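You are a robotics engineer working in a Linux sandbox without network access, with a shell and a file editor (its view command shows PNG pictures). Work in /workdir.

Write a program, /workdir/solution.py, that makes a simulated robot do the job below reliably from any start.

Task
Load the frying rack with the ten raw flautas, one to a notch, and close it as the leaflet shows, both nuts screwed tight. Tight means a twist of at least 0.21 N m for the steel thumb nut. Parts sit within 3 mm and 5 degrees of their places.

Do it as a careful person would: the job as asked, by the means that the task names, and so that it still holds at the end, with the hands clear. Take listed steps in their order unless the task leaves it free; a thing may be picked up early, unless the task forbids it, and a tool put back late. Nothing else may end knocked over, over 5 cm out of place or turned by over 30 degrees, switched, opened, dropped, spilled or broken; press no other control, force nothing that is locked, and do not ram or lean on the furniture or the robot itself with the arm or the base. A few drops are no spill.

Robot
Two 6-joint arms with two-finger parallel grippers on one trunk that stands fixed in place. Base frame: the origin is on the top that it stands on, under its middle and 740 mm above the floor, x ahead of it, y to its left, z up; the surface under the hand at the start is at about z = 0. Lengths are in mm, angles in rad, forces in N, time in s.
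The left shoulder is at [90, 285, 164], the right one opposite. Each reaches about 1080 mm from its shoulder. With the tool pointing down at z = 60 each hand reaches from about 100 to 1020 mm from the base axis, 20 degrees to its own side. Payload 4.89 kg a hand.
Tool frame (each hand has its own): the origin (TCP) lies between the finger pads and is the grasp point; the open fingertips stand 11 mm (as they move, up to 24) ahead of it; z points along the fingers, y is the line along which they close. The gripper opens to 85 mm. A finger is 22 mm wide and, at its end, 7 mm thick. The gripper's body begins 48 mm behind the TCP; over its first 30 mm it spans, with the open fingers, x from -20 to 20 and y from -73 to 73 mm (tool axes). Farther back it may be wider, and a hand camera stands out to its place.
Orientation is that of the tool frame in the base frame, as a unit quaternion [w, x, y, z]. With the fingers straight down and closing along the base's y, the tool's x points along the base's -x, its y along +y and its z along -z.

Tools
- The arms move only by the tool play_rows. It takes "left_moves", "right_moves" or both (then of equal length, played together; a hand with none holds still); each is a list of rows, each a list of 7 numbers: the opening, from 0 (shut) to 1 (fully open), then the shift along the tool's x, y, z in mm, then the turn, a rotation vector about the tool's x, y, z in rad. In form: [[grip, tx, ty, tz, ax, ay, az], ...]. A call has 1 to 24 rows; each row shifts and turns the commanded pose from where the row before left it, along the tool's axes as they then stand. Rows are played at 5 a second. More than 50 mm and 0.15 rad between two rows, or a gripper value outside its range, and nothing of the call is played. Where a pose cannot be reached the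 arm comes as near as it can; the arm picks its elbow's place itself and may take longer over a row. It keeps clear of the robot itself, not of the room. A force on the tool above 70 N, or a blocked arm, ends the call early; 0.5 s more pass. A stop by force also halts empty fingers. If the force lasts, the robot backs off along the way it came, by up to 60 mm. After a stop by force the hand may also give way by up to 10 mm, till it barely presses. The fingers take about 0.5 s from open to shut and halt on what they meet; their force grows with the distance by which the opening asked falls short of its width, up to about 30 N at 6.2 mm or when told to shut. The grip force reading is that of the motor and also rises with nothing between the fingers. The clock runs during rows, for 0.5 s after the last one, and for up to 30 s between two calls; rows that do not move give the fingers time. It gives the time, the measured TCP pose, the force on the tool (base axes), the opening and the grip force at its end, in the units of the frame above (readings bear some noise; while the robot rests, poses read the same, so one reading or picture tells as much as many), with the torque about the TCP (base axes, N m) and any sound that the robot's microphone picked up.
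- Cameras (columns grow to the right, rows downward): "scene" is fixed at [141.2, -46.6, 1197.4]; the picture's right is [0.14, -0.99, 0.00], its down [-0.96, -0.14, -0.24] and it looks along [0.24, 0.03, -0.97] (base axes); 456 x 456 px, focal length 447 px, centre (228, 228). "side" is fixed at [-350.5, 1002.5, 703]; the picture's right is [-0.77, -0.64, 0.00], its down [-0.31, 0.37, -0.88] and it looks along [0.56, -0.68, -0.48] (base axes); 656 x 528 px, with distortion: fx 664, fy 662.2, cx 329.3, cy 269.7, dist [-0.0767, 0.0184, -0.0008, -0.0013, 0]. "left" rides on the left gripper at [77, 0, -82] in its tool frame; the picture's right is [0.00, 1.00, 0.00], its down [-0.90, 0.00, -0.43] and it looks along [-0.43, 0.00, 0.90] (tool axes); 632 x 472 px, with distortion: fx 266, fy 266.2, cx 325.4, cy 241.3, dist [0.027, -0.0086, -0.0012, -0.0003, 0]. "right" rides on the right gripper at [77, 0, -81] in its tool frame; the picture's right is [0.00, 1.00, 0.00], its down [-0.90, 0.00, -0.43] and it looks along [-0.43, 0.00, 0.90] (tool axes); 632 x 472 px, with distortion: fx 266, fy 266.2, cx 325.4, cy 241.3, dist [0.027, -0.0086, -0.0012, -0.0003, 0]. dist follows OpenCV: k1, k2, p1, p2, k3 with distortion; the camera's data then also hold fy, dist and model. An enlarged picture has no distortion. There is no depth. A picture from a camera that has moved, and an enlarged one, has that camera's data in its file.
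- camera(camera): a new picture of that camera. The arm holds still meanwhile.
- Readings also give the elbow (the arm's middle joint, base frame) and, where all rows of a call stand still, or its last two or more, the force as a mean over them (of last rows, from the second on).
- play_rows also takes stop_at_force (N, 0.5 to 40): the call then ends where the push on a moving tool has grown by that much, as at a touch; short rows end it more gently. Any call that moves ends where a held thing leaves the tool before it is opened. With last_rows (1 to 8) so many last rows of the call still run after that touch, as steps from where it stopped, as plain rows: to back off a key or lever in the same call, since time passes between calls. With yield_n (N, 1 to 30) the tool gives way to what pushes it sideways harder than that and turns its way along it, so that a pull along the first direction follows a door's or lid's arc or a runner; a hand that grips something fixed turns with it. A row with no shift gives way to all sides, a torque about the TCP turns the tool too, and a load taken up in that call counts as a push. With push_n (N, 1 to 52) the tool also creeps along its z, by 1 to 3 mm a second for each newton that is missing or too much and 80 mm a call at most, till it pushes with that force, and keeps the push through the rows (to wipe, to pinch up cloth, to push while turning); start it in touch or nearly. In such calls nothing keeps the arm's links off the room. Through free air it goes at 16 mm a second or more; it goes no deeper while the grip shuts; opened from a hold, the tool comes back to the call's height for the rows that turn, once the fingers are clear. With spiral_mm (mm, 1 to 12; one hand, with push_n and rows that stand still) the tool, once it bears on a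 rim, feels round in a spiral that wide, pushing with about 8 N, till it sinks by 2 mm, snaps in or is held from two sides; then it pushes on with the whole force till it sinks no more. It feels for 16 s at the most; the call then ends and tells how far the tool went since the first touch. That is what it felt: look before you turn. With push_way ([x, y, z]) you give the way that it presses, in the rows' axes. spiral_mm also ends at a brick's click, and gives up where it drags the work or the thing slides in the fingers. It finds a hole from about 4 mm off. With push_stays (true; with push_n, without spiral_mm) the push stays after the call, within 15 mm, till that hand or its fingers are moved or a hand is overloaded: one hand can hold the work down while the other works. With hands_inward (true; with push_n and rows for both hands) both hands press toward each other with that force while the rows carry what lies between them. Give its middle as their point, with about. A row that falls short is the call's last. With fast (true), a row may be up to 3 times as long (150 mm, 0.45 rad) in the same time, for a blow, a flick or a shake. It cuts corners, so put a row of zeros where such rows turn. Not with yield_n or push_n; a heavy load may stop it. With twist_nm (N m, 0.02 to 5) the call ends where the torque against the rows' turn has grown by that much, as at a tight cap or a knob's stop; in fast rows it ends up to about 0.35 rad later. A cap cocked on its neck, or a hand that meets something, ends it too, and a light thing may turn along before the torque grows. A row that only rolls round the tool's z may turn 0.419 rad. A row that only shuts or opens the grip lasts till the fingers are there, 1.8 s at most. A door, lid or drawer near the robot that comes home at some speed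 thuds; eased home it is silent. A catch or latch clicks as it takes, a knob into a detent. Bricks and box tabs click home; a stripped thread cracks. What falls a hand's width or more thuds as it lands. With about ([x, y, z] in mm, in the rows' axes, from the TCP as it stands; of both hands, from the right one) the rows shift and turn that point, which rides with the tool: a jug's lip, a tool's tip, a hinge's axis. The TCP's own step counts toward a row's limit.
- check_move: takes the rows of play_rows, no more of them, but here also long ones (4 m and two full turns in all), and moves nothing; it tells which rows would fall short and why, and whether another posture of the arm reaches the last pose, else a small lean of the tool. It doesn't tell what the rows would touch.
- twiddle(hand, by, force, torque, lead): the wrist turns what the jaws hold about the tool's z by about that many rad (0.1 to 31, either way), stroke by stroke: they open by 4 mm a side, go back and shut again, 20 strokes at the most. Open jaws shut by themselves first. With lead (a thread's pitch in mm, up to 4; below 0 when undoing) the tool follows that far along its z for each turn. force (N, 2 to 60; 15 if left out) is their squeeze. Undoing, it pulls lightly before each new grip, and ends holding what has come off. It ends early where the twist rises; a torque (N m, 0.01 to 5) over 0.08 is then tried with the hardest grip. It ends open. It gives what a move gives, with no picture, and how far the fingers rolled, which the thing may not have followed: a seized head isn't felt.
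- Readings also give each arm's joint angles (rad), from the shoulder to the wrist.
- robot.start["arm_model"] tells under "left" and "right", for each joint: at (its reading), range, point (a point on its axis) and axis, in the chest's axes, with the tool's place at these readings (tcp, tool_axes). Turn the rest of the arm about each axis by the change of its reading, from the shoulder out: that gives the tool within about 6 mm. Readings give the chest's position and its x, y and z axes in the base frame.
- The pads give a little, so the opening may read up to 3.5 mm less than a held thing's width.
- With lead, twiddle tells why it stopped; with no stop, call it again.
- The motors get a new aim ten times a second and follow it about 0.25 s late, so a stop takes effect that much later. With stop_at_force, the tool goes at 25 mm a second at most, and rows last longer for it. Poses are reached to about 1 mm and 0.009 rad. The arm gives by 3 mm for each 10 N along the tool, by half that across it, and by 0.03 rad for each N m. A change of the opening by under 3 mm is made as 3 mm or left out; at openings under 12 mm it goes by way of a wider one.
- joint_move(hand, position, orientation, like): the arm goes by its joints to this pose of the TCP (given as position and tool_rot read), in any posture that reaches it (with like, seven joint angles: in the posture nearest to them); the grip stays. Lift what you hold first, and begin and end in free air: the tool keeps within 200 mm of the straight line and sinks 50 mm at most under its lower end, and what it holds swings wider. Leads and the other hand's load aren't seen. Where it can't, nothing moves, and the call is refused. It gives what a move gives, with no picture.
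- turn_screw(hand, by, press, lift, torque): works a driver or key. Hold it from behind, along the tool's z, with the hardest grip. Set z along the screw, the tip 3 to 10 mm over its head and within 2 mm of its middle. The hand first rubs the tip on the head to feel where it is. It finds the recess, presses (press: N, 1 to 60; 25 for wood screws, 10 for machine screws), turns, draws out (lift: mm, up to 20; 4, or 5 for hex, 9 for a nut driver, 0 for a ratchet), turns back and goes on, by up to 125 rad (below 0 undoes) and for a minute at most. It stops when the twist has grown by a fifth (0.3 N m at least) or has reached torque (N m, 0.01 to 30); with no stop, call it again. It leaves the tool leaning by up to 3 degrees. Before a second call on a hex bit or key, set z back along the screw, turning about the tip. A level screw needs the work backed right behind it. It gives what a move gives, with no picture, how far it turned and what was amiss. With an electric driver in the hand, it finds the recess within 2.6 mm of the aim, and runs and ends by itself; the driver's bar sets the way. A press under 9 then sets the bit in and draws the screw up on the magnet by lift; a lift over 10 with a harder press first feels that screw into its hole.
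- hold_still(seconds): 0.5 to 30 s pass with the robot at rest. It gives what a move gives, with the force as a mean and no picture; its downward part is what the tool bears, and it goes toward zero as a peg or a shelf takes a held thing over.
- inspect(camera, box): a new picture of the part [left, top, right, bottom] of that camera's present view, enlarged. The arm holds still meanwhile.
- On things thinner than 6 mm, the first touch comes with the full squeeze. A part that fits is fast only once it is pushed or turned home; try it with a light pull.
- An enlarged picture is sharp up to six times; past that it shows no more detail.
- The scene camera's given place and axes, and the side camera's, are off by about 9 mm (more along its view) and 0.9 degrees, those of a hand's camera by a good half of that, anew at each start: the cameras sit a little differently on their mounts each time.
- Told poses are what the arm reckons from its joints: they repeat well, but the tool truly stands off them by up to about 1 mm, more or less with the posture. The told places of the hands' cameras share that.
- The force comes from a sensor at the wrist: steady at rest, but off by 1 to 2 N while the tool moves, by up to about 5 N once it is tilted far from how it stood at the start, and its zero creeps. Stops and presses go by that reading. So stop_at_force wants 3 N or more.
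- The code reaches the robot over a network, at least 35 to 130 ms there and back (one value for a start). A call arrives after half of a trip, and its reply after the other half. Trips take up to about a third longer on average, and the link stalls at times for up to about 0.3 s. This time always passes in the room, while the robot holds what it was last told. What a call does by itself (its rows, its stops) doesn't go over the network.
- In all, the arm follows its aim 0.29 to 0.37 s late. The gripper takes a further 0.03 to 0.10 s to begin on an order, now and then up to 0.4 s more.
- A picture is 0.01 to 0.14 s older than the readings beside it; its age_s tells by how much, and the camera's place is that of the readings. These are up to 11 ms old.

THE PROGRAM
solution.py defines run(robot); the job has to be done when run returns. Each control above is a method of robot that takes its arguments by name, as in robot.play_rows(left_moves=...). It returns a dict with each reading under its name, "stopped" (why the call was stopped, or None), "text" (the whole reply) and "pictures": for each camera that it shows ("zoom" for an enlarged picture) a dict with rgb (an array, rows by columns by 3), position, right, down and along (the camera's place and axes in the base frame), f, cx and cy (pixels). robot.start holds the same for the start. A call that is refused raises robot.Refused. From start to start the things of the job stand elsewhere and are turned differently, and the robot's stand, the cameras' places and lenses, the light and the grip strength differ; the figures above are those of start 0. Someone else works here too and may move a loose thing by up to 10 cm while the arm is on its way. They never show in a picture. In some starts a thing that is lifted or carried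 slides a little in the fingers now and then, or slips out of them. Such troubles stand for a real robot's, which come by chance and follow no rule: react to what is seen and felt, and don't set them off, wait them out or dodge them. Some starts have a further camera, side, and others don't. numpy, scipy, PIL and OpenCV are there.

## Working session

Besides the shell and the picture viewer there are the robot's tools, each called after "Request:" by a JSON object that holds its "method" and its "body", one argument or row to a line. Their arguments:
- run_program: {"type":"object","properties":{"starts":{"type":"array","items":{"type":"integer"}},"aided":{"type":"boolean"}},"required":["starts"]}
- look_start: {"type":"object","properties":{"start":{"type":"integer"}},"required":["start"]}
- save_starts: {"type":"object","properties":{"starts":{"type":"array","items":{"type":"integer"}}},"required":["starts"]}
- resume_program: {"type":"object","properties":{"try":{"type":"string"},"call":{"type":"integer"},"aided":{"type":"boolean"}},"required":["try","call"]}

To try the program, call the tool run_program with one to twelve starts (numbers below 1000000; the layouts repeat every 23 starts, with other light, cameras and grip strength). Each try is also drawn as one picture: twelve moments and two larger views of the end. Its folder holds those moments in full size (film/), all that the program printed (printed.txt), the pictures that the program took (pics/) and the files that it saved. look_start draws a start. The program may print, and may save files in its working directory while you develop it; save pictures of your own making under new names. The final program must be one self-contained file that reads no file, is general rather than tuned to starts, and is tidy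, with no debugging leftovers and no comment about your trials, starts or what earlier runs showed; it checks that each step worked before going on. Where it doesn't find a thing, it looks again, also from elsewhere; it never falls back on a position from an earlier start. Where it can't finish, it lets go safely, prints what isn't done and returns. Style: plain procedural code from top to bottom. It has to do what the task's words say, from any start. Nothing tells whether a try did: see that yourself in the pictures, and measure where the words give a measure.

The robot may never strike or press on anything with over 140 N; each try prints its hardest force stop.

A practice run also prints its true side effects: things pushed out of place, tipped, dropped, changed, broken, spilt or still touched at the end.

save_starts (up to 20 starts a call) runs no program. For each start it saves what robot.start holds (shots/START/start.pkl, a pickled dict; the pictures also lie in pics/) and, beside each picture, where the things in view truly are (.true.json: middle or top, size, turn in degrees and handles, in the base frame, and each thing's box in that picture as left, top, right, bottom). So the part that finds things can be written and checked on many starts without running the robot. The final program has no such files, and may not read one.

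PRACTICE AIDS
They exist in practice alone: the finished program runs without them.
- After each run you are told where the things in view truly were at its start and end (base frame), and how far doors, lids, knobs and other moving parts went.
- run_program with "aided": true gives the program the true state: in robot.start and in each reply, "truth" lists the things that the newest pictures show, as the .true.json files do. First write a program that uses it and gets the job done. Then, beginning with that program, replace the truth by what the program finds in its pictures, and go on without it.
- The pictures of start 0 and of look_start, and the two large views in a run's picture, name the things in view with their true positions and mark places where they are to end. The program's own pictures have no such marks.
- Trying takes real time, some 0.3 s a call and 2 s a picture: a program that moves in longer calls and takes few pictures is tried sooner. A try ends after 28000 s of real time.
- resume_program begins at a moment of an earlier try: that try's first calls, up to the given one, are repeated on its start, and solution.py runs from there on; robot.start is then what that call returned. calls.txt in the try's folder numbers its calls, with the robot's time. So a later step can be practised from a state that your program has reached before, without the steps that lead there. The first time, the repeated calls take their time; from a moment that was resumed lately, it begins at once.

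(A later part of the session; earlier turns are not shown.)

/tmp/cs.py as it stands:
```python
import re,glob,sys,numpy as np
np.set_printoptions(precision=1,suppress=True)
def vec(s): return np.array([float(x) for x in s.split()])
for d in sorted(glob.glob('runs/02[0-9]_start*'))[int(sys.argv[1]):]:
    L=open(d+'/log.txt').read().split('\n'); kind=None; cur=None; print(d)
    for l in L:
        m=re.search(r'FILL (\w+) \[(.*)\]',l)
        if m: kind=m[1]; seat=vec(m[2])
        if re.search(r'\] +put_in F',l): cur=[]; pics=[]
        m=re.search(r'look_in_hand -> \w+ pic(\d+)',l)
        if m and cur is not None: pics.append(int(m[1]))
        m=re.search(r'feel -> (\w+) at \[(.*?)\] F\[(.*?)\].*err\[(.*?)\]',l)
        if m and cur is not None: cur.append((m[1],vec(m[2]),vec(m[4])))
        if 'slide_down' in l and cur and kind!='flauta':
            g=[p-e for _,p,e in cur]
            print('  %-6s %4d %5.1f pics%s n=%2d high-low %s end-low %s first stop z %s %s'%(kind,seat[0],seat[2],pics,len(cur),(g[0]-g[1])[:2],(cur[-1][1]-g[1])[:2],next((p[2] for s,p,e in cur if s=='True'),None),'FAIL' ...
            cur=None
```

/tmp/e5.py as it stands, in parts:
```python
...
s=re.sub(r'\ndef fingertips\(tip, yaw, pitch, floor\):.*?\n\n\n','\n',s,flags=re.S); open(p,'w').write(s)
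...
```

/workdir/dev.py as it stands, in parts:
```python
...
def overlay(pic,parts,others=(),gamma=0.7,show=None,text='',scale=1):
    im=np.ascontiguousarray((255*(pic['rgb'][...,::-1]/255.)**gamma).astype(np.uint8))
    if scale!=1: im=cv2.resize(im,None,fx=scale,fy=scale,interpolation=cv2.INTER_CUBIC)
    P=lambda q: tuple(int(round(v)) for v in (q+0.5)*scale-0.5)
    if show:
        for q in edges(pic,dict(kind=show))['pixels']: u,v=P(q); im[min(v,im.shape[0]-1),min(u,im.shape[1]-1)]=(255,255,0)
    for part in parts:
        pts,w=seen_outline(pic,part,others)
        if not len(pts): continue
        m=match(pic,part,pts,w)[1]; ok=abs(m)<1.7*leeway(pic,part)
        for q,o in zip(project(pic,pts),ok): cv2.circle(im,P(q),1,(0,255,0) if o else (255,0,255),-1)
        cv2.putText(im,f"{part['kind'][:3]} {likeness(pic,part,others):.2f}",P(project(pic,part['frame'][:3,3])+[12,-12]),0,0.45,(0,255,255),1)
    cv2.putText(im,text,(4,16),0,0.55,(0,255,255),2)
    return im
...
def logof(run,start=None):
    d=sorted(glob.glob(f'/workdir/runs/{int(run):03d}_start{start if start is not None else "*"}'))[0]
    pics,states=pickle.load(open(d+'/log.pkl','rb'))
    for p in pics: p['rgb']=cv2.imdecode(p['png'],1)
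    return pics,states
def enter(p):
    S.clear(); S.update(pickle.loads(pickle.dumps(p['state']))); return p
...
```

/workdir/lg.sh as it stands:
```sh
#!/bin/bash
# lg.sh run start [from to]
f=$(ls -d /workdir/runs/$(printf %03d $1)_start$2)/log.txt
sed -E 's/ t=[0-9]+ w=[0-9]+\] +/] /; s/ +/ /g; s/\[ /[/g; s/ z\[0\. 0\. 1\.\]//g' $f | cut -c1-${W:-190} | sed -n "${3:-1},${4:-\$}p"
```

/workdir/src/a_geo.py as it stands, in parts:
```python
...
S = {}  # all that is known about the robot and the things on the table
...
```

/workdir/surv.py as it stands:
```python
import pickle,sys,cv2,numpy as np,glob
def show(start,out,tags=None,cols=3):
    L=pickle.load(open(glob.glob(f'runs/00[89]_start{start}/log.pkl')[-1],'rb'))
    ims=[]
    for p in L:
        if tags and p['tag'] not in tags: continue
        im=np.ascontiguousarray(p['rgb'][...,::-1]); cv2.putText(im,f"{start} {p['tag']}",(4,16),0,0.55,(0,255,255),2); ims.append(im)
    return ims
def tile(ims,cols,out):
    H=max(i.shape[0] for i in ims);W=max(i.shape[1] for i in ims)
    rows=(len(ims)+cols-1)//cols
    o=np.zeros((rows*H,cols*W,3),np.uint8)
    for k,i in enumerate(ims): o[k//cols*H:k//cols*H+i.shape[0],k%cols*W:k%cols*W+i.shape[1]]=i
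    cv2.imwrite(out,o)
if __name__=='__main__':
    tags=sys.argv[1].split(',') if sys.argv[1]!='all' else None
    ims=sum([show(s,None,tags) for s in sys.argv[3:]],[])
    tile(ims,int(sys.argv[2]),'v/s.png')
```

```bash
cd /workdir && python3 /tmp/cs.py -4; grep -c "rub" runs/025_*/log.txt
```

```text
runs/025_start144
  spacer -122  28.5 pics[53, 54] n= 7 high-low [-0.1 -0.4] end-low [0.3 0.2] first stop z None 
  spacer  122  28.5 pics[58, 59] n= 9 high-low [-0.1 -0.1] end-low [-0.4 -0.1] first stop z 87.0 
  tier      0  43.5 pics[63, 64] n=12 high-low [-0.5  0.2] end-low [ 0.5 -0.3] first stop z 131.4 
  spacer -122  66.5 pics[93, 94] n=12 high-low [ 1.  -0.1] end-low [ 1.1 -0.2] first stop z 153.0 
  spacer  122  66.5 pics[98, 99] n= 8 high-low [ 1.3 -0.6] end-low [0.3 0.1] first stop z 79.0 
  grid      0  81.5 pics[103, 104] n= 7 high-low [-0.1 -0.1] end-low [0.3 0.3] first stop z 98.8 
  handle    0  89.5 pics[108, 109] n= 5 high-low [-0.9  0.8] end-low [ 0.5 -0.8] first stop z 181.6 
  nut    -122 108.5 pics[116, 117] n= 5 high-low [-0.2  0.6] end-low [-0.4  0.4] first stop z 137.2 
  nut     122 108.5 pics[126, 127] n= 5 high-low [-0.3 -0. ] end-low [ 0.2 -0.2] first stop z 138.0 
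runs/025_start150
  spacer -122  28.5 pics[56, 57] n= 7 high-low [-0.5 -0.5] end-low [-0.  -0.1] first stop z None 
  spacer  122  28.5 pics[61, 62] n= 7 high-low [-0.5 -0.4] end-low [ 0.2 -0.3] first stop z None 
  tier      0  43.5 pics[66, 67] n= 8 high-low [-0.2  0. ] end-low [ 0.1 -0.1] first stop z 64.9 
  spacer -122  66.5 pics[100, 101] n= 9 high-low [-1.4 -0.6] end-low [-0.   0.2] first stop z 93.3 
  spacer  122  66.5 pics[105, 106] n= 9 high-low [ 0.6 -0.3] end-low [-0.3  0.1] first stop z 128.1 
  grid      0  81.5 pics[110, 111] n= 7 high-low [ 0.5 -0.3] end-low [ 0.3 -0.2] first stop z 99.1 
  handle    0  89.5 pics[119, 120] n= 5 high-low [ 0.3 -0.4] end-low [-0.2 -0. ] first stop z 175.0 
  nut    -122 108.5 pics[127, 128] n= 5 high-low [-0.9  0. ] end-low [ 0.2 -0. ] first stop z 135.5 
runs/025_start151
  spacer -122  28.5 pics[47, 48] n= 7 high-low [-0.5 -0.5] end-low [-0.2 -0. ] first stop z None 
  spacer  122  28.5 pics[52, 53] n= 9 high-low [0.  0.2] end-low [ 0.5 -0.7] first stop z 73.0 
  tier      0  43.5 pics[57, 58] n= 8 high-low [-0.3  0.1] end-low [-0.3 -0.6] first stop z 64.5 
  spacer -122  66.5 pics[87, 88] n= 9 high-low [-0.2  0.2] end-low [ 0.3 -0.3] first stop z 131.2 
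  spacer  122  66.5 pics[92, 93] n= 9 high-low [0.  0.4] end-low [ 0.2 -0.3] first stop z 128.5 
  grid      0  81.5 pics[97, 98] n= 8 high-low [ 0.1 -0.1] end-low [0.2 0.3] first stop z 108.2 
  handle    0  89.5 pics[102, 103] n= 5 high-low [-0.2  0.2] end-low [-0.3 -0.2] first stop z 175.0 
  nut    -122 108.5 pics[113, 114] n= 6 high-low [0.4 0.1] end-low [0.7 0.3] first stop z 147.9 
  nut     122 108.5 pics[126, 127] n= 5 high-low [0.2 0.2] end-low [-0. -0.] first stop z 136.9 
runs/025_start152
  spacer -122  28.5 pics[74, 75] n= 8 high-low [-0.3 -1.1] end-low [0.  0.2] first stop z 130.6 
  spacer  122  28.5 pics[79, 80] n= 7 high-low [-0.2 -0.1] end-low [-0.3 -0.4] first stop z None 
  tier      0  43.5 pics[84, 85] n= 8 high-low [0.  0.3] end-low [0.2 0.4] first stop z None 
  spacer -122  66.5 pics[134, 135] n= 9 high-low [ 0.  -0.1] end-low [0.4 0.7] first stop z 91.8 
  spacer  122  66.5 pics[139, 140] n= 7 high-low [ 0.4 -0.2] end-low [-0.5 -0.5] first stop z None 
  grid      0  81.5 pics[144, 145] n= 7 high-low [ 0.  -0.5] end-low [ 0.1 -0.1] first stop z 101.2 
  handle    0  89.5 pics[149, 150] n= 6 high-low [-0.5 -0.1] end-low [ 0.4 -0.3] first stop z 182.8 
  nut    -122 108.5 pics[157, 158] n= 5 high-low [-0.7 -0.2] end-low [-0.5 -0.2] first stop z 136.9 
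  nut     122 108.5 pics[170, 171] n= 5 high-low [-0.3 -0.6] end-low [-0.2 -0.4] first stop z 135.8 
runs/025_start144/log.txt:12
runs/025_start150/log.txt:2
runs/025_start151/log.txt:6
runs/025_start152/log.txt:3
```

```bash
cd /workdir && sed -n '624,634p' runs/025_start150/calls.txt | cut -c1-700; W=190 ./lg.sh 25 150 | awk '{n=substr($1,2)+0} n>=624&&n<=630'; W=190 ./lg.sh 25 150 | tail -8
```

```text
624 1371.5 s play_rows
625 1371.6 s inspect
626 1372.5 s check_move
627 1372.8 s check_move
628 1373.0 s check_move
629 1377.5 s play_rows
630 1378.4 s play_rows
631 1379.4 s play_rows
632 1380.4 s play_rows
633 1381.4 s play_rows
634 1382.6 s play_rows
[624] choose_seat -> None
[624] set_down
[625] look_in_hand -> True pic139 [2.94 -0.44 26.95] rot[619. 1. 785.] kept 0.65 slid 0.69 [2.43 -0.47 27.66]
[629] travel raised Setback the arm can't get where it was sent
[629] set_down raised Setback the arm can't get where it was sent
[629] back_off
[630] back_off raised Setback the arm can't get where it was sent
[630] back_off
[648] END flauta[368.9 116.4 25.7] yaw-108.8 L0.81 seated
[648] END flauta[292.2 142.5 63.7] yaw71.2 L0.88 seated
[648] END flauta[253.8 155.6 63.7] yaw-108.8 L0.90 seated
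[648] END flauta[407.2 103.4 63.7] yaw-108.8 L0.90 seated
[648] END spacer[215. 168.8 66.7] yaw56.2 L0.91 seated
[648] END flauta[330.5 129.5 63.7] yaw71.2 L0.84 seated
[648] END handle[330.5 129.5 89.7] yaw-18.8 L0.57 seated
[648] END nut[232.8 -141.1 151.1] yaw-129.4 z[-0.5 0.25 -0.83] L0.87 
```

View /workdir/runs/025_start150/film.png

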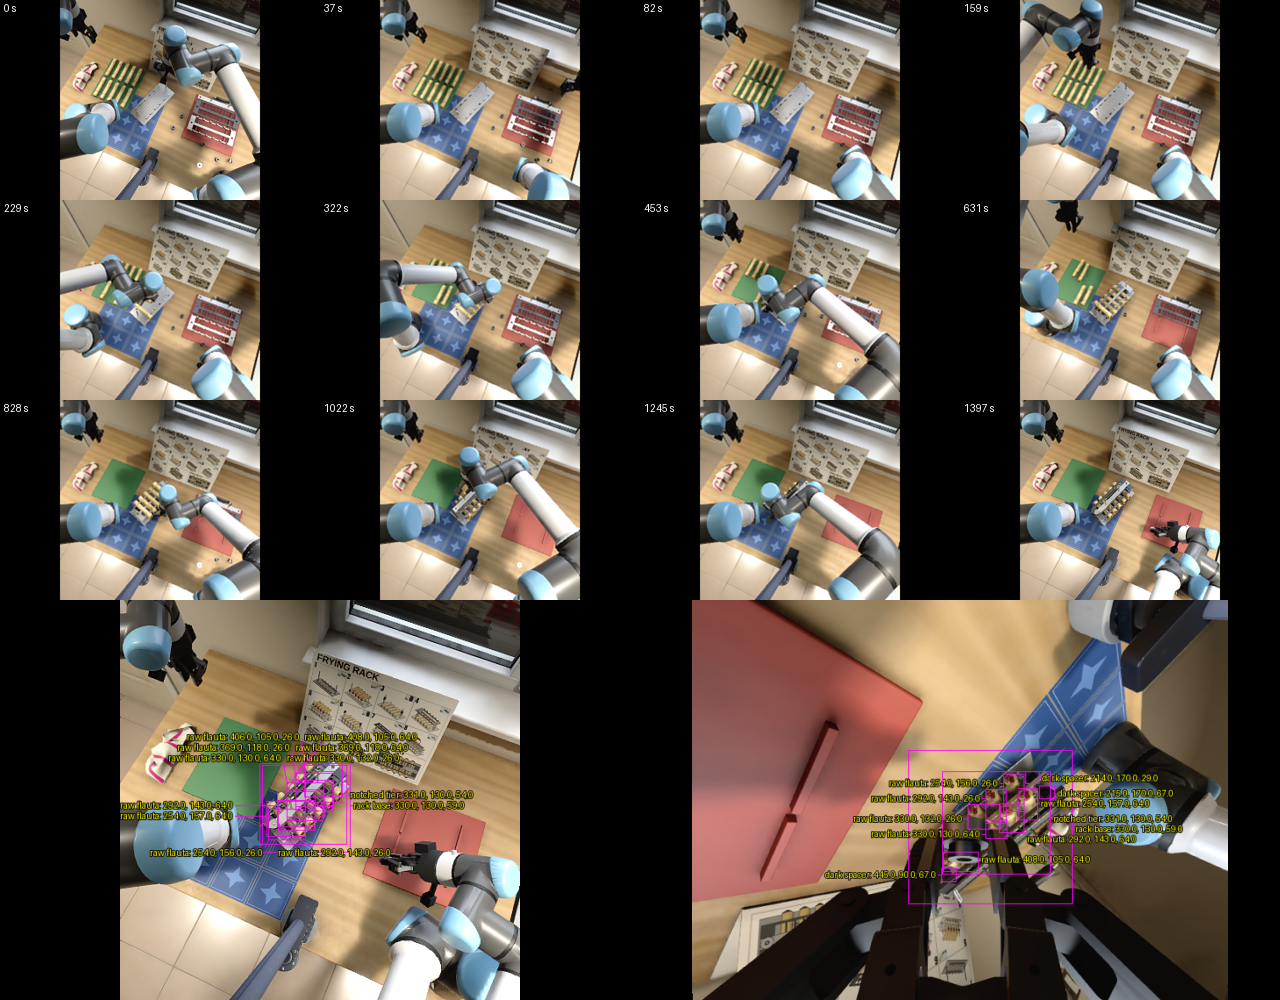

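```bash
cd /workdir && W=175 ./lg.sh 25 152 | grep -nE "raised|forget|sits -> False" | cut -c1-150; W=175 ./lg.sh 25 152 | awk '{n=substr($1,2)+0} n>=150&&n<=290' | grep -vE "travel|set_opening|sits -> True|follow_rack" | sed -E 's/ M\[[^]]*\]//' | grep -B12 -A22 -m1 "sits -> False"
```

```text
122:[132] sits -> False flauta L0.84 [-2.48 -0.51 -0.43]
126:[135] sits -> False flauta L0.86 [-3.05 -0.47 -0.48]
130:[138] sits -> False flauta L0.88 [-3.18 -0.14 0.29]
237:[233] forget flauta[284.4 420.8 69.9] yaw2.1 z[0.01 0. 1. ] L0.71
401:[386] sits -> False flauta L0.77 [-2.42 -0.32 -0.22]
406:[389] sits -> False flauta L0.82 [-2.97 -0.37 0.32]
410:[392] sits -> False flauta L0.88 [-2.62 -0.1 0.39]
453:[429] put_in raised Setback the flauta didn't go into its notch
473:[446] forget flauta[434.8 336.6 76.5] yaw1.4 z[0. 0.01 1. ] L0.67
```

```bash
cd /workdir && W=175 ./lg.sh 25 152 100 150 | grep -vE "travel|set_opening|sits -> True" | sed -E 's/ M\[[^]]*\]//'; echo ......;  W=175 ./lg.sh 25 152 380 530 | grep -vE "travel|sits -> True|follow_rack|look_at" | sed -E 's/ M\[[^]]*\]//'
```

```text
[111] note flauta[421.3 473.3 19.8] yaw1.8 z[-0. -0. 1.] L0.72 -> True ['flauta[421.6 474. 18.5] yaw1.9 z[-0. -0. 1.] L0.72', 'flauta[421.6 474. 18.5] yaw1.8 z[-0. 0. 1.] L0.7
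[111] ==== FILL flauta [-81. 0. 25.5]
[113] choose_grip -> left [flauta[279.1 280.6 20.1] yaw2.3 L0.87, T[305.2 281.7 39. ] yaw0.04 lean[-0.01 0.26], 23.20]
[115] refit -> True [pic36] flauta[278.3 280.3 19.5] yaw2.0 L0.88
[116] feel -> False at [316.3 282.7 81.1] F[-1.1 -0.8 1.5] w37.2 g0.0 err[0.31 1.05 -0.79]
[117] refit -> True [pic36, pic37] flauta[278.3 280.1 19.1] yaw1.9 L0.85
[119] feel -> False at [304.6 282.5 37.6] F[-1.1 0.2 0.6] w37.2 g0.0 err[0.13 1.5 -0.27]
[122] choose_seat -> [F[-81. 0. 25.5], 0]
[122] put_in F[-81. 0. 25.5] 0
[124] follow_rack -> pic38 base[371.5 152.5 0.3] yaw4. L0.88
[124] look_in_hand -> True pic38 [19.92 0. 20.55] rot[350. -0. -937.] kept 0.70 slid 0.85 [19.92 0. 20.55]
[126] feel -> False at [292.9 120.8 61.6] F[-1.1 -1.5 -1.3] w23.1 g7.7 err[0.22 0.26 -0.51]
[127] follow_rack -> pic39 base[371.1 152.9 -0.1] yaw4. L0.95
[127] look_in_hand -> True pic39 [20.02 0.03 20.99] rot[354. 0. -935.] kept 0.61 slid 0.68 [20.84 0.03 23.65]
[129] feel -> True at [292.9 121.2 43.5] F[-0.7 -0.8 -0.4] w23.1 g7.5 err[0.63 0.45 5.6 ]
[131] ==== FILL flauta [-40.5 0. 25.5]
[132] follow_rack -> pic40 base[371. 152.6 0.2] yaw4. L0.81
[132] sits -> False flauta L0.84 [-2.48 -0.51 -0.43]
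[135] look_at -> pic41 [290.32 146.84 25.37]
[135] follow_rack -> pic41 base[371.4 152.2 0.4] yaw4. L0.85
[135] sits -> False flauta L0.86 [-3.05 -0.47 -0.48]
[138] look_at -> pic42 [290.32 146.84 25.37]
[138] follow_rack -> pic42 base[371.4 152.2 0.1] yaw4. L0.78
[138] sits -> False flauta L0.88 [-3.18 -0.14 0.29]
[138] back_off
[139] ==== FILL flauta [-81. 0. 25.5]
[141] choose_grip -> left [flauta[290.3 149.1 25.9] yaw-85.8 z[0. -0. 1.] L0.85, T[292.5 117.8 43.6] yaw-1.50 lean[0.5 0.04], 23.20]
[143] refit -> True [pic43] flauta[289.9 149. 24.8] yaw-85.8 z[-0. 0.01 1. ] L0.82
[144] feel -> False at [294.3 96.8 82.2] F[-1.1 -0.6 -1.5] w37.5 g0.1 err[0.57 -0.06 -0.41]
[145] refit -> True [pic43, pic44] flauta[289.6 149.2 24.4] yaw-85.8 z[-0. 0.01 1. ] L0.83
[147] feel -> False at [292.7 117.4 42.1] F[-1.6 -0.8 -1.2] w37.5 g0.1 err[0.78 -0.66 -0.27]
[150] choose_seat -> [F[-81. 0. 25.5], 0]
[150] put_in F[-81. 0. 25.5] 0
[152] follow_rack -> pic45 base[371.3 152.7 0.1] yaw4. L0.89
[152] look_in_hand -> True pic45 [19.25 0.02 30.18] rot[473. -0. -881.] kept 0.77 slid 0.75 [18.97 0.02 29.99]
[154] feel -> False at [293.3 116.3 67.1] F[-1.5 -1.4 -1.7] w23.7 g4.7 err[0.41 0.96 -0.02]
[155] follow_rack -> pic46 base[371.1 152.7 0. ] yaw4. L0.94
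[155] look_in_hand -> True pic46 [19.27 0.05 30.47] rot[473. -0. -881.] kept 0.89 slid 0.89 [19.17 0.05 30.91]
[157] feel -> False at [293.5 115.9 44.4] F[-1.5 -1. -1. ] w23.7 g4.8 err[0.84 0.57 1.14]
......
[366] ==== FILL flauta [-40.5 0. 63.5]
[367] set_opening -> 37.2 None at [292.1 120.6 145.9] F[-1. -0.6 -1.7] w36.9 g0.1
[368] choose_grip -> left [flauta[427.7 285.9 19.8] yaw2.0 L0.79, T[453.9 286.8 38.7] yaw0.04 lean[-0.01 0.26], 23.20]
[370] refit -> True [pic92] flauta[428.1 285.5 18.9] yaw1.9 L0.89
[371] feel -> False at [464.4 287.1 80.7] F[-1.5 -0.5 0.8] w36.9 g0.1 err[-1.45 0.35 -0.51]
[372] refit -> True [pic92, pic93] flauta[428.2 285.3 19.1] yaw2.0 L0.72
[374] feel -> False at [453.7 286.6 37.6] F[-1.3 -0.9 0.7] w36.9 g0.0 err[-0.63 0.43 -0.28]
[375] set_opening -> 21.7 None at [453.7 286.6 37.7] F[-1.1 -0.9 0.3] w23.1 g7.7
[377] choose_seat -> [F[-40.5 0. 63.5], 0]
[377] put_in F[-40.5 0. 63.5] 0
[379] look_in_hand -> True pic94 [20.01 -0. 19. ] rot[328. -0. -945.] kept 0.68 slid 0.80 [20.01 -0. 19. ]
[380] feel -> False at [332.9 124.8 99. ] F[-0.9 -0.8 -1.1] w23.1 g8.0 err[-0.45 0.09 0.12]
[381] look_in_hand -> True pic95 [20.15 -0.01 19.15] rot[329. -0. -944.] kept 0.64 slid 0.69 [20.17 -0. 23.93]
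[383] feel -> True at [332.4 125. 80.6] F[-0.6 0.4 0.7] w23.1 g8.5 err[-0.9 0.32 5.74]
[384] set_opening -> 28.2 None at [332.4 125.1 80.6] F[-0.9 0. -0.2] w27.9 g0.0
[385] ==== FILL flauta [0. 0. 63.5]
[386] sits -> False flauta L0.77 [-2.42 -0.32 -0.22]
[389] sits -> False flauta L0.82 [-2.97 -0.37 0.32]
[392] sits -> False flauta L0.88 [-2.62 -0.1 0.39]
[392] back_off
[392] ==== FILL flauta [-40.5 0. 63.5]
[393] set_opening -> 28.7 None at [409.5 155.2 218.1] F[-1.9 -1.3 0.4] w27.9 g0.0
[394] choose_grip -> left [flauta[330.9 151.9 63.6] yaw-85.4 z[0. -0. 1.] L0.72, T[330.9 151.9 84.7] yaw-1.49 lean[0. 0.], 23.20]
[396] refit -> True [pic99] flauta[331. 152.4 62.9] yaw-85.5 z[0. -0. 1.] L0.70
[397] feel -> False at [330.9 151.9 128.2] F[-0.1 -0.4 0.4] w27.9 g0.0 err[-0.11 -0.3 -0.91]
[398] refit -> True [pic99, pic100] flauta[330.8 152.4 62.9] yaw-85.6 z[0. -0.01 1. ] L0.64
[400] feel -> False at [330.9 152.4 83.7] F[-0.5 -0.2 0.4] w27.9 g0.1 err[0.06 0.27 -0.38]
[401] set_opening -> 21.7 None at [330.9 152.4 83.7] F[-0.5 -0.1 1. ] w23.7 g4.2
[403] choose_seat -> [F[-40.5 0. 63.5], 0]
[403] put_in F[-40.5 0. 63.5] 0
[405] look_in_hand -> True pic101 [0.28 0.02 20.89] rot[0. -0. -1000.] kept 0.60 slid 0.65 [4.82 0.01 20.38]
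[406] feel -> False at [330.9 150. 107.2] F[-1.3 -0.1 -0.3] w23.7 g3.9 err[-0.6 0.75 -1.33]
[407] look_in_hand -> True pic102 [-0.76 0.06 17.4 ] rot[108. -0. -994.] kept 0.54 slid 0.68 [-0.76 0.06 17.4 ]
[409] feel -> True at [331. 149. 83.9] F[-0.8 0. -0.3] w23.7 g4.4 err[-0.45 0.33 2.94]
[410] set_opening -> 28.2 None at [331. 149.1 83.9] F[-0.9 0.1 0.3] w27.9 g0.0
[411] ==== FILL flauta [0. 0. 63.5]
[412] ==== FILL flauta [0. 0. 63.5]
[413] set_opening -> 37.2 None at [331.2 148.9 151.2] F[-0.2 -0.5 -0.4] w37.2 g0.0
[414] choose_grip -> left [flauta[426.3 332.9 19.4] yaw1.9 L0.79, T[452.4 333.7 38.3] yaw0.03 lean[-0.01 0.26], 23.20]
[416] refit -> True [pic104] flauta[426.5 332.4 18.5] yaw2.0 L0.90
[417] feel -> False at [463.8 333.7 80.3] F[-1.6 -1. 0.2] w37.2 g0.0 err[-0.46 -0.01 -0.49]
[418] refit -> True [pic104, pic105] flauta[426.6 332.4 18.5] yaw2.0 L0.77
[420] feel -> False at [452.3 333.7 37.1] F[-1.6 -0.3 0.7] w37.2 g0.0 err[-0.4 0.41 -0.25]
[421] set_opening -> 21.7 None at [452.3 333.6 37.2] F[-1.9 -0.5 0.8] w23.1 g7.4
[423] choose_seat -> [F[0. 0. 63.5], 0]
[423] put_in F[0. 0. 63.5] 0
[425] look_in_hand -> True pic106 [19.89 0.04 18.51] rot[344. 0. -939.] kept 0.65 slid 0.80 [19.89 0.04 18.51]
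[426] feel -> False at [373. 128. 98.1] F[-1.5 0. -0.6] w23.1 g7.4 err[-1.06 0.38 0.11]
[427] look_in_hand -> True pic107 [20.8 0.07 14.49] rot[403. 0. -915.] kept 0.65 slid 0.85 [20.8 0.07 14.49]
[429] feel -> True at [372.4 127.8 80.3] F[-0.9 -0.5 0.1] w23.1 g7.2 err[-1.24 -0.38 12.21]
[429] put_in raised Setback the flauta didn't go into its notch
[429] back_off
[430] ==== FILL flauta [0. 0. 63.5]
[430] choose_seat -> None
[430] set_down
[431] look_in_hand -> True pic108 [20.51 0.13 14.67] rot[411. 0. -911.] kept 0.79 slid 0.82 [21.11 0.14 15.38]
[434] feel -> True at [451.4 332.4 35.9] F[-1.8 -1. -0.3] w22.5 g5.4 err[0.09 -0.74 6.49]
[435] set_opening -> 28.2 None at [451.4 332.4 36. ] F[-1.9 -0.8 0.4] w27.9 g0.4
[436] ==== FILL flauta [0. 0. 63.5]
[437] set_opening -> 37.2 None at [475.8 333. 91.1] F[-2.2 -0.8 -0.1] w37.2 g0.0
[438] choose_grip -> left [flauta[426.7 331.7 31. ] yaw1.8 z[-0. 0. 1.] L0.77, T[452.7 332.6 49.9] yaw0.03 lean[-0.01 0.26], 23.20]
[440] refit -> True [pic109] flauta[424.9 335.8 26.2] yaw1.6 z[-0. 0. 1.] L0.88
[441] feel -> False at [463.2 337.2 89.6] F[-1.4 -0.1 0.1] w37.2 g0.0 err[0.73 0.09 0.93]
[442] refit -> True [pic109, pic110] flauta[424.9 335.8 25.5] yaw1.6 z[-0. 0. 1.] L0.67
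[444] feel -> False at [451.7 337.1 44.2] F[-1.5 -0.6 0.2] w37.2 g0.1 err[0.76 0.51 -0.21]
[445] STOP stopped in row 2 (left hand): the held thing left the tool; the commanded pose is now the measured one [451. 336.6 43.9] [-1. -0.6 0.2]
[445] set_opening -> 21.7 None at [451. 336.6 43.9] F[-1. -0.6 0.2] w22.5 g2.1
[446] back_off
[446] forget flauta[434.8 336.6 76.5] yaw1.4 z[0. 0.01 1. ] L0.67
[447] ==== FILL flauta [0. 0. 63.5]
[450] candidates -> flauta 8: [432. 337. 18.]0.86 [433. 337. 18.]0.85 [372. 221. 82.]0.64 [396. 151. 88.]0.56 [394. 218. 64.]0.54 [595. 280. 19.]0.53 [414. 136. 54.]0.48 [377.
[453] note flauta[432.1 336.8 17.8] yaw2.1 z[0. -0. 1.] L0.86 -> True ['flauta[432.6 336.9 16.9] yaw2.2 L0.86', 'flauta[432.6 336.9 16.8] yaw2.3 z[0.01 -0. 1. ] L0.87']
[454] set_opening -> 37.2 None at [474.7 246.5 179.3] F[-2.5 -1.2 -1.2] w37.2 g0.1
[455] choose_grip -> left [flauta[422.8 426.6 19.7] yaw1.9 L0.79, T[448.9 427.4 38.6] yaw0.03 lean[-0.01 0.26], 23.20]
[457] refit -> True [pic113] flauta[425.6 426.7 18.4] yaw1.9 L0.90
[458] feel -> False at [464.9 428.2 80.7] F[-1.6 -0.5 0.1] w37.2 g0.0 err[1.57 0.18 0. ]
[459] refit -> True [pic113, pic114] flauta[425.7 426.7 18.2] yaw1.9 L0.89
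[461] feel -> False at [453.1 428.6 37.9] F[-1.3 -1.3 1.1] w37.2 g0.0 err[1.29 1.06 0.87]
[462] set_opening -> 21.7 None at [453.2 428.6 37.9] F[-1.1 -1. 1.1] w23.7 g7.3
[464] choose_seat -> [F[0. 0. 63.5], 0]
[464] put_in F[0. 0. 63.5] 0
[466] look_in_hand -> True pic115 [21.38 -0.01 26.2 ] rot[256. 0. -967.] kept 0.66 slid 0.67 [21.22 -0.01 26.12]
[467] feel -> False at [373.9 125.7 107.8] F[-0.9 -0.6 -1.2] w23.7 g6.9 err[-0.34 0.57 0.54]
[468] look_in_hand -> True pic116 [21.34 0. 26.23] rot[255. 0. -967.] kept 0.73 slid 0.71 [21.18 0. 26.24]
[470] feel -> False at [373.7 126.6 83.7] F[-0.8 -0.8 -1.2] w23.7 g6.3 err[-0.46 1.33 0.5 ]
[471] set_opening -> 28.2 None at [373.7 126.6 83.7] F[-0.9 -1.1 -0.5] w27.9 g0.1
[472] ==== FILL flauta [40.5 0. 63.5]
[473] ==== FILL flauta [40.5 0. 63.5]
[474] set_opening -> 28.7 None at [373.8 126.1 153. ] F[-0.7 -0.3 -1.3] w27.9 g0.1
[475] choose_grip -> left [flauta[424.9 380. 18.7] yaw2.0 L0.76, T[451. 380.9 37.5] yaw0.04 lean[-0.01 0.26], 23.20]
[477] refit -> True [pic118] flauta[424.9 379.5 18.2] yaw2.1 L0.89
[478] feel -> False at [462.9 381.5 79.5] F[-1.8 -0.4 0.8] w27.9 g0.0 err[0.2 0.6 -1.03]
[479] refit -> True [pic118, pic119] flauta[425. 379.4 18.3] yaw2.1 L0.78
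[481] feel -> False at [451.6 382. 36.8] F[-1.2 -0.3 0.8] w27.9 g0.0 err[0.47 1.65 -0.31]
[482] set_opening -> 21.7 None at [451.6 382. 36.9] F[-0.9 -0.6 1.4] w23.7 g6.9
[484] choose_seat -> [F[40.5 0. 63.5], 0]
[484] put_in F[40.5 0. 63.5] 0
[486] look_in_hand -> True pic120 [21.07 0. 24.85] rot[255. -0. -967.] kept 0.68 slid 0.68 [21.07 0. 25.01]
[487] feel -> False at [414.8 129.7 105.8] F[-1.2 -0.7 -1.1] w23.7 g6.4 err[0.17 0.7 -0.1 ]
[488] look_in_hand -> True pic121 [21.18 0. 24.84] rot[252. 0. -968.] kept 0.71 slid 0.71 [21.06 0. 24.72]
[490] feel -> False at [414.4 129.2 82.3] F[-1.2 -0.2 -0.6] w23.1 g6.3 err[0.04 0.1 0.45]
[491] set_opening -> 28.2 None at [414.3 129.2 82.2] F[-1.3 -0.4 -0.5] w28.8 g0.0
[492] ==== FILL flauta [81. 0. 63.5]
[493] ==== FILL flauta [81. 0. 63.5]
[494] set_opening -> 37.2 None at [414.3 129.4 152.2] F[-0.9 -0.7 -1.1] w37.5 g0.3
```

```bash
cd /workdir && cat > /tmp/t2.py <<'EOF'
exec(open('/workdir/dev.py').read())
pics,states=logof(25,152); ims=[]
for n in (38,39,94,106,107,115):
    p=enter(pics[n]); part=S['held']
    if n in (39,107): 
        ih=pics[n-1]['state']['held']['in hand']; part['frame']=p['tool']@ih
    ims.append(overlay(p,[part],show='flauta',text=str(n),gamma=1.0))
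tile(ims,3,'v/s.png')
EOF
python3 /tmp/t2.py
```

```text
Traceback (most recent call last):
  File "/tmp/t2.py", line 7, in <module>
    ims.append(overlay(p,[part],show='flauta',text=str(n),gamma=1.0))
               ~~~~~~~^^^^^^^^^^^^^^^^^^^^^^^^^^^^^^^^^^^^^^^^^^^^^^
  File "<string>", line 16, in overlay
  File "/workdir/src/d_vision.py", line 97, in edges
    rgb, size = np.float32(picture["rgb"]), pixel_size(picture, place_of(part))
                                                                ~~~~~~~~^^^^^^
  File "/workdir/src/a_geo.py", line 69, in place_of
    return part["frame"][:3, 3]
           ~~~~^^^^^^^^^
KeyError: 'frame'
```

View /workdir/v/s.png

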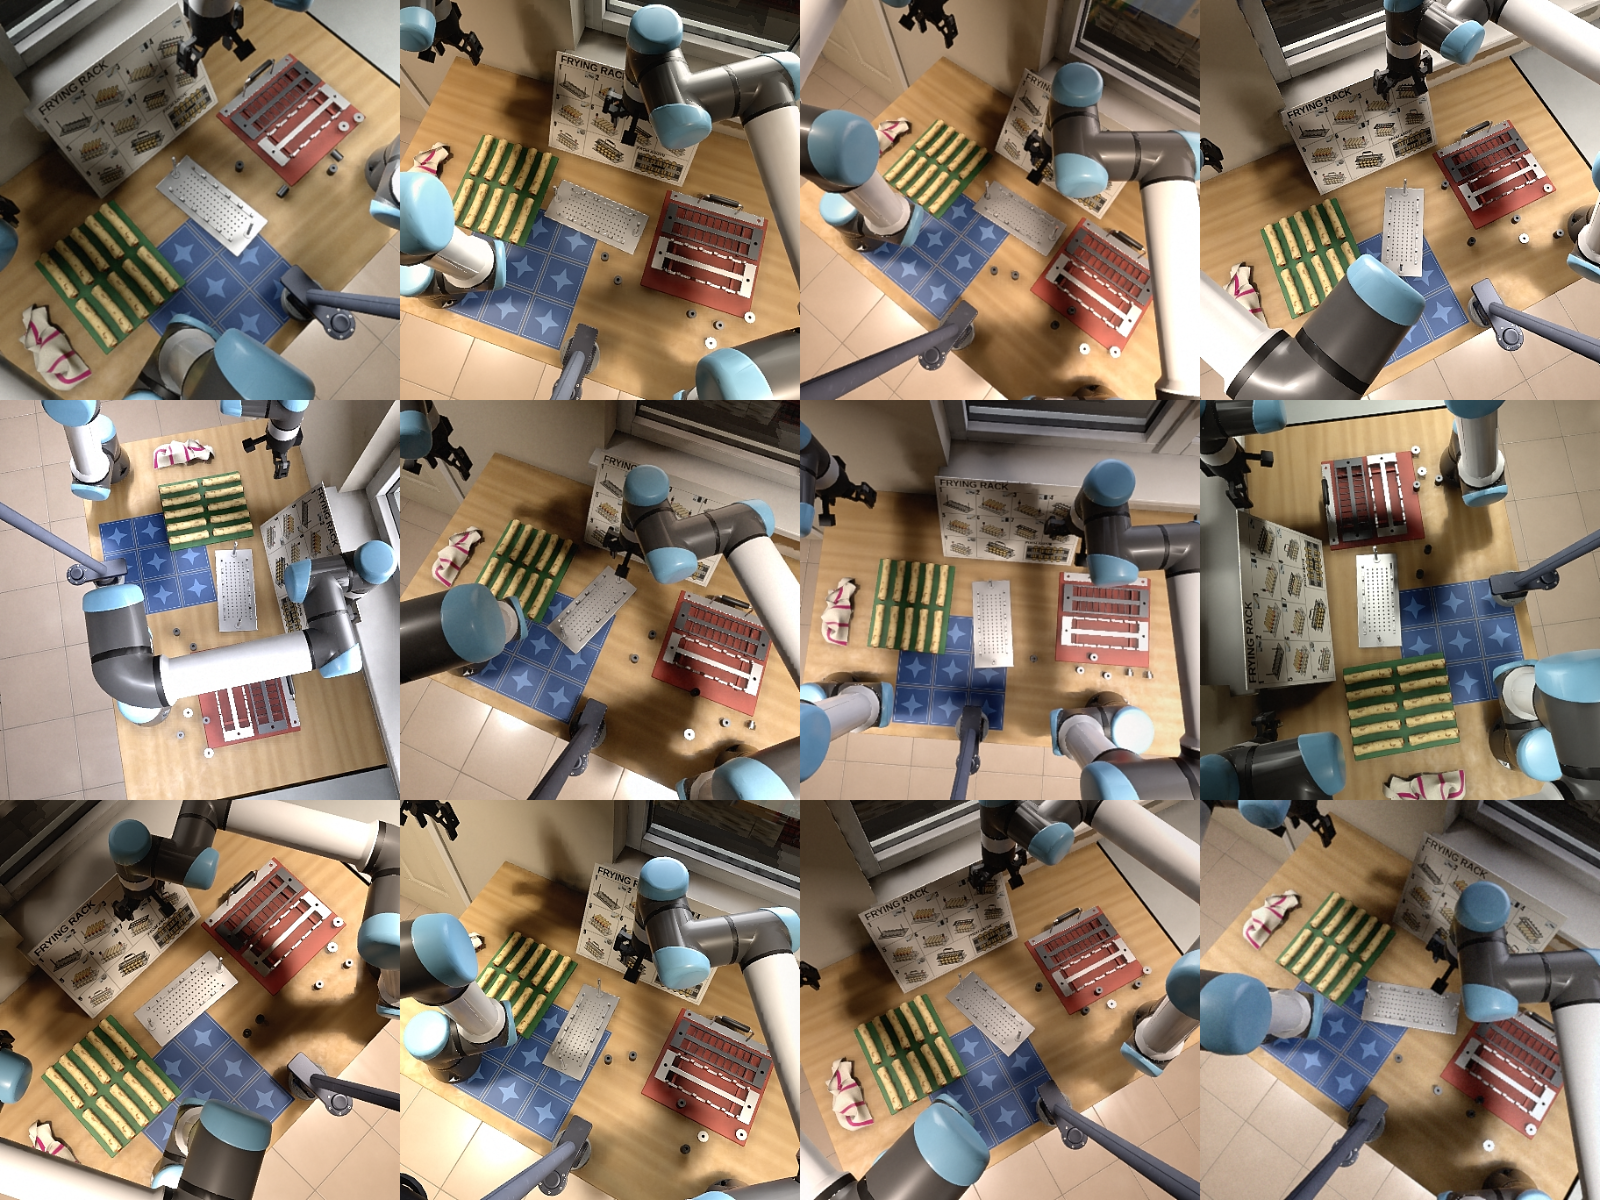

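```bash
cd /workdir && sed -i "s/edges(pic,dict(kind=show))/edges(pic,dict(parts[0],kind=show) if parts else dict(kind=show,frame=shift(*centre_of(pic))))/" dev.py && python3 /tmp/t2.py && echo ok
```

```text
ok
```

View /workdir/v/s.png

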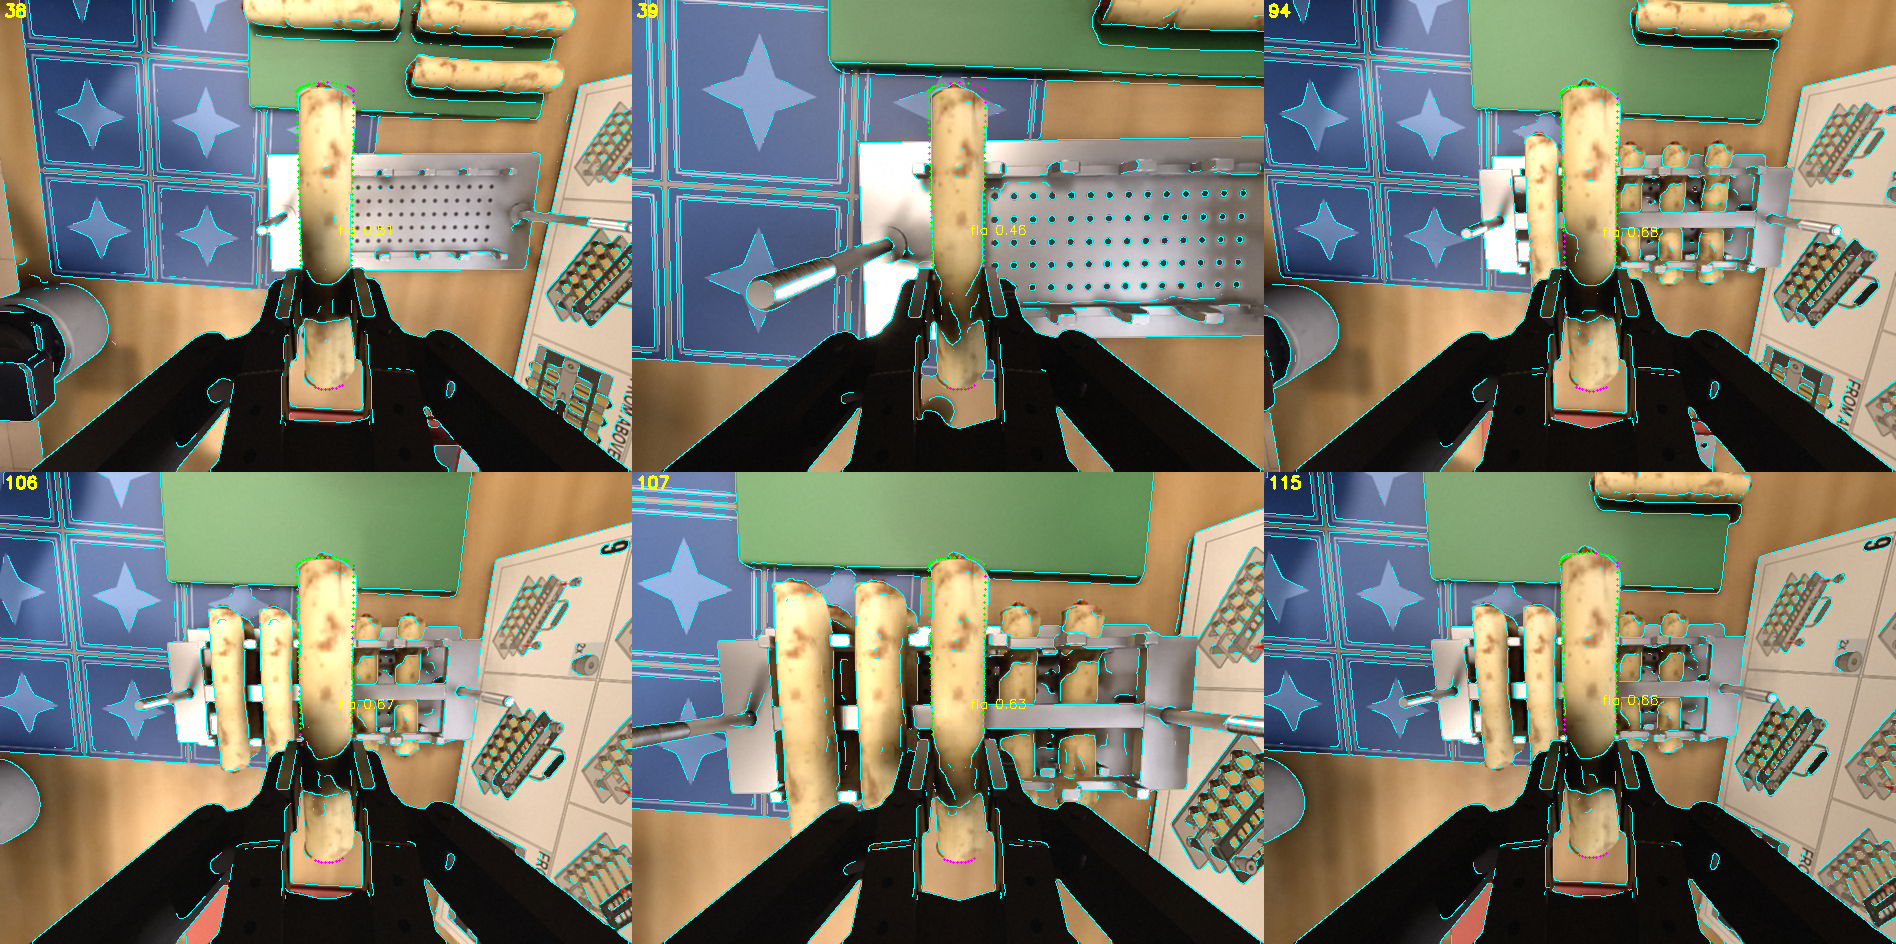

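```bash
cd /workdir && grep -h "sits.*flauta" runs/025_*/log.txt runs/021_*/log.txt | sed -E 's/.*L([0-9.]+) \[(.*)\]/\1 \2/' | python3 -c "
import sys,numpy as np
a=np.array([[float(x) for x in l.split()] for l in sys.stdin]); print(len(a),a.mean(0),a.std(0)); print(np.histogram(a[:,1],np.arange(-3.5,3.6,0.5)))"
grep -h "look_in_hand" runs/025_*/log.txt runs/024_*/log.txt runs/021_*/log.txt | awk '{for(i=1;i<=NF;i++) if($i=="kept"){k=$(i+1); s=$(i+3)}; if (s>k+0.1) print}' | sed -E 's/ +/ /g' | cut -c1-170
```

```text
248 [ 0.78770161 -0.15229839  0.30947581 -0.18560484] [0.08890893 0.716364   0.72392532 0.37325459]
(array([ 2,  2,  2,  7,  9, 40, 77, 72, 29,  8,  0,  0,  0,  0]), array([-3.5, -3. , -2.5, -2. , -1.5, -1. , -0.5,  0. ,  0.5,  1. ,  1.5,
        2. ,  2.5,  3. ,  3.5]))
[498 t=917 w=1577] look_in_hand -> True pic109 [ 3.12 0.19 92.52] rot[ -50. -3. -999.] kept 0.35 slid 0.56 [ 3.12 0.19 92.52]
[404 t=797 w=1272] look_in_hand -> True pic95 [18.64 0.07 28.01] rot[ 266. -0. -964.] kept 0.46 slid 0.62 [18.64 0.07 28.01]
[124 t=220 w=338] look_in_hand -> True pic38 [19.92 0. 20.55] rot[ 350. -0. -937.] kept 0.70 slid 0.85 [19.92 0. 20.55]
[173 t=303 w=463] look_in_hand -> True pic50 [21.09 0.02 18.82] rot[ 330. 0. -944.] kept 0.70 slid 0.84 [21.09 0.02 18.82]
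[359 t=657 w=1030] look_in_hand -> True pic89 [21.13 0.03 19.68] rot[ 322. 0. -947.] kept 0.70 slid 0.81 [21.13 0.03 19.68]
[379 t=695 w=1089] look_in_hand -> True pic94 [20.01 -0. 19. ] rot[ 328. -0. -945.] kept 0.68 slid 0.80 [20.01 -0. 19. ]
[407 t=741 w=1161] look_in_hand -> True pic102 [-0.76 0.06 17.4 ] rot[ 108. -0. -994.] kept 0.54 slid 0.68 [-0.76 0.06 17.4 ]
[425 t=773 w=1211] look_in_hand -> True pic106 [19.89 0.04 18.51] rot[ 344. 0. -939.] kept 0.65 slid 0.80 [19.89 0.04 18.51]
[427 t=779 w=1221] look_in_hand -> True pic107 [20.8 0.07 14.49] rot[ 403. 0. -915.] kept 0.65 slid 0.85 [20.8 0.07 14.49]
[656 t=1204 w=1904] look_in_hand -> True pic154 [ 1.2 -0.1 19.42] rot[ 223. 0. -975.] kept 0.81 slid 0.92 [ 1.2 -0.1 19.42]
[444 t=691 w=1291] look_in_hand -> True pic69 [ 2.39 1.2 85.7 ] rot[ -45. -16. -999.] kept 0.37 slid 0.50 [ 2.39 1.2 85.7 ]
[320 t=519 w=826] look_in_hand -> True pic62 [ 3.39 -0.47 90.76] rot[ -53. 6. -999.] kept 0.31 slid 0.46 [ 3.39 -0.47 90.76]
[291 t=488 w=802] look_in_hand -> True pic56 [ 1.09 0.67 82.23] rot[ -9. -7. -1000.] kept 0.44 slid 0.55 [ 1.09 0.67 82.23]
[398 t=599 w=1082] look_in_hand -> True pic59 [ 3.18 -0.86 87.26] rot[ -46. 13. -999.] kept 0.31 slid 0.47 [ 3.18 -0.86 87.26]
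[424 t=714 w=1213] look_in_hand -> True pic89 [-5.04 -0.01 25.37] rot[-693. 0. -721.] kept 0.61 slid 0.74 [-5.04 -0.01 25.37]
[489 t=793 w=1518] look_in_hand -> True pic90 [-3.71 0.01 22.57] rot[-687. -0. -727.] kept 0.63 slid 0.89 [-3.71 0.01 22.57]
[551 t=902 w=1726] look_in_hand -> True pic100 [ 3.81 0.34 84.61] rot[ -51. -5. -999.] kept 0.41 slid 0.56 [ 3.81 0.34 84.61]
[1163 t=2464 w=4235] look_in_hand -> True pic265 [-0.24 0.04 24.83] rot[ -10. -0. -1000.] kept 0.71 slid 0.83 [-0.24 0.04 24.83]
[551 t=900 w=1553] look_in_hand -> True pic104 [-20.5 -0.17 19.84] rot[ -61. -6. -998.] kept 0.54 slid 0.65 [-20.5 -0.17 19.84]
```

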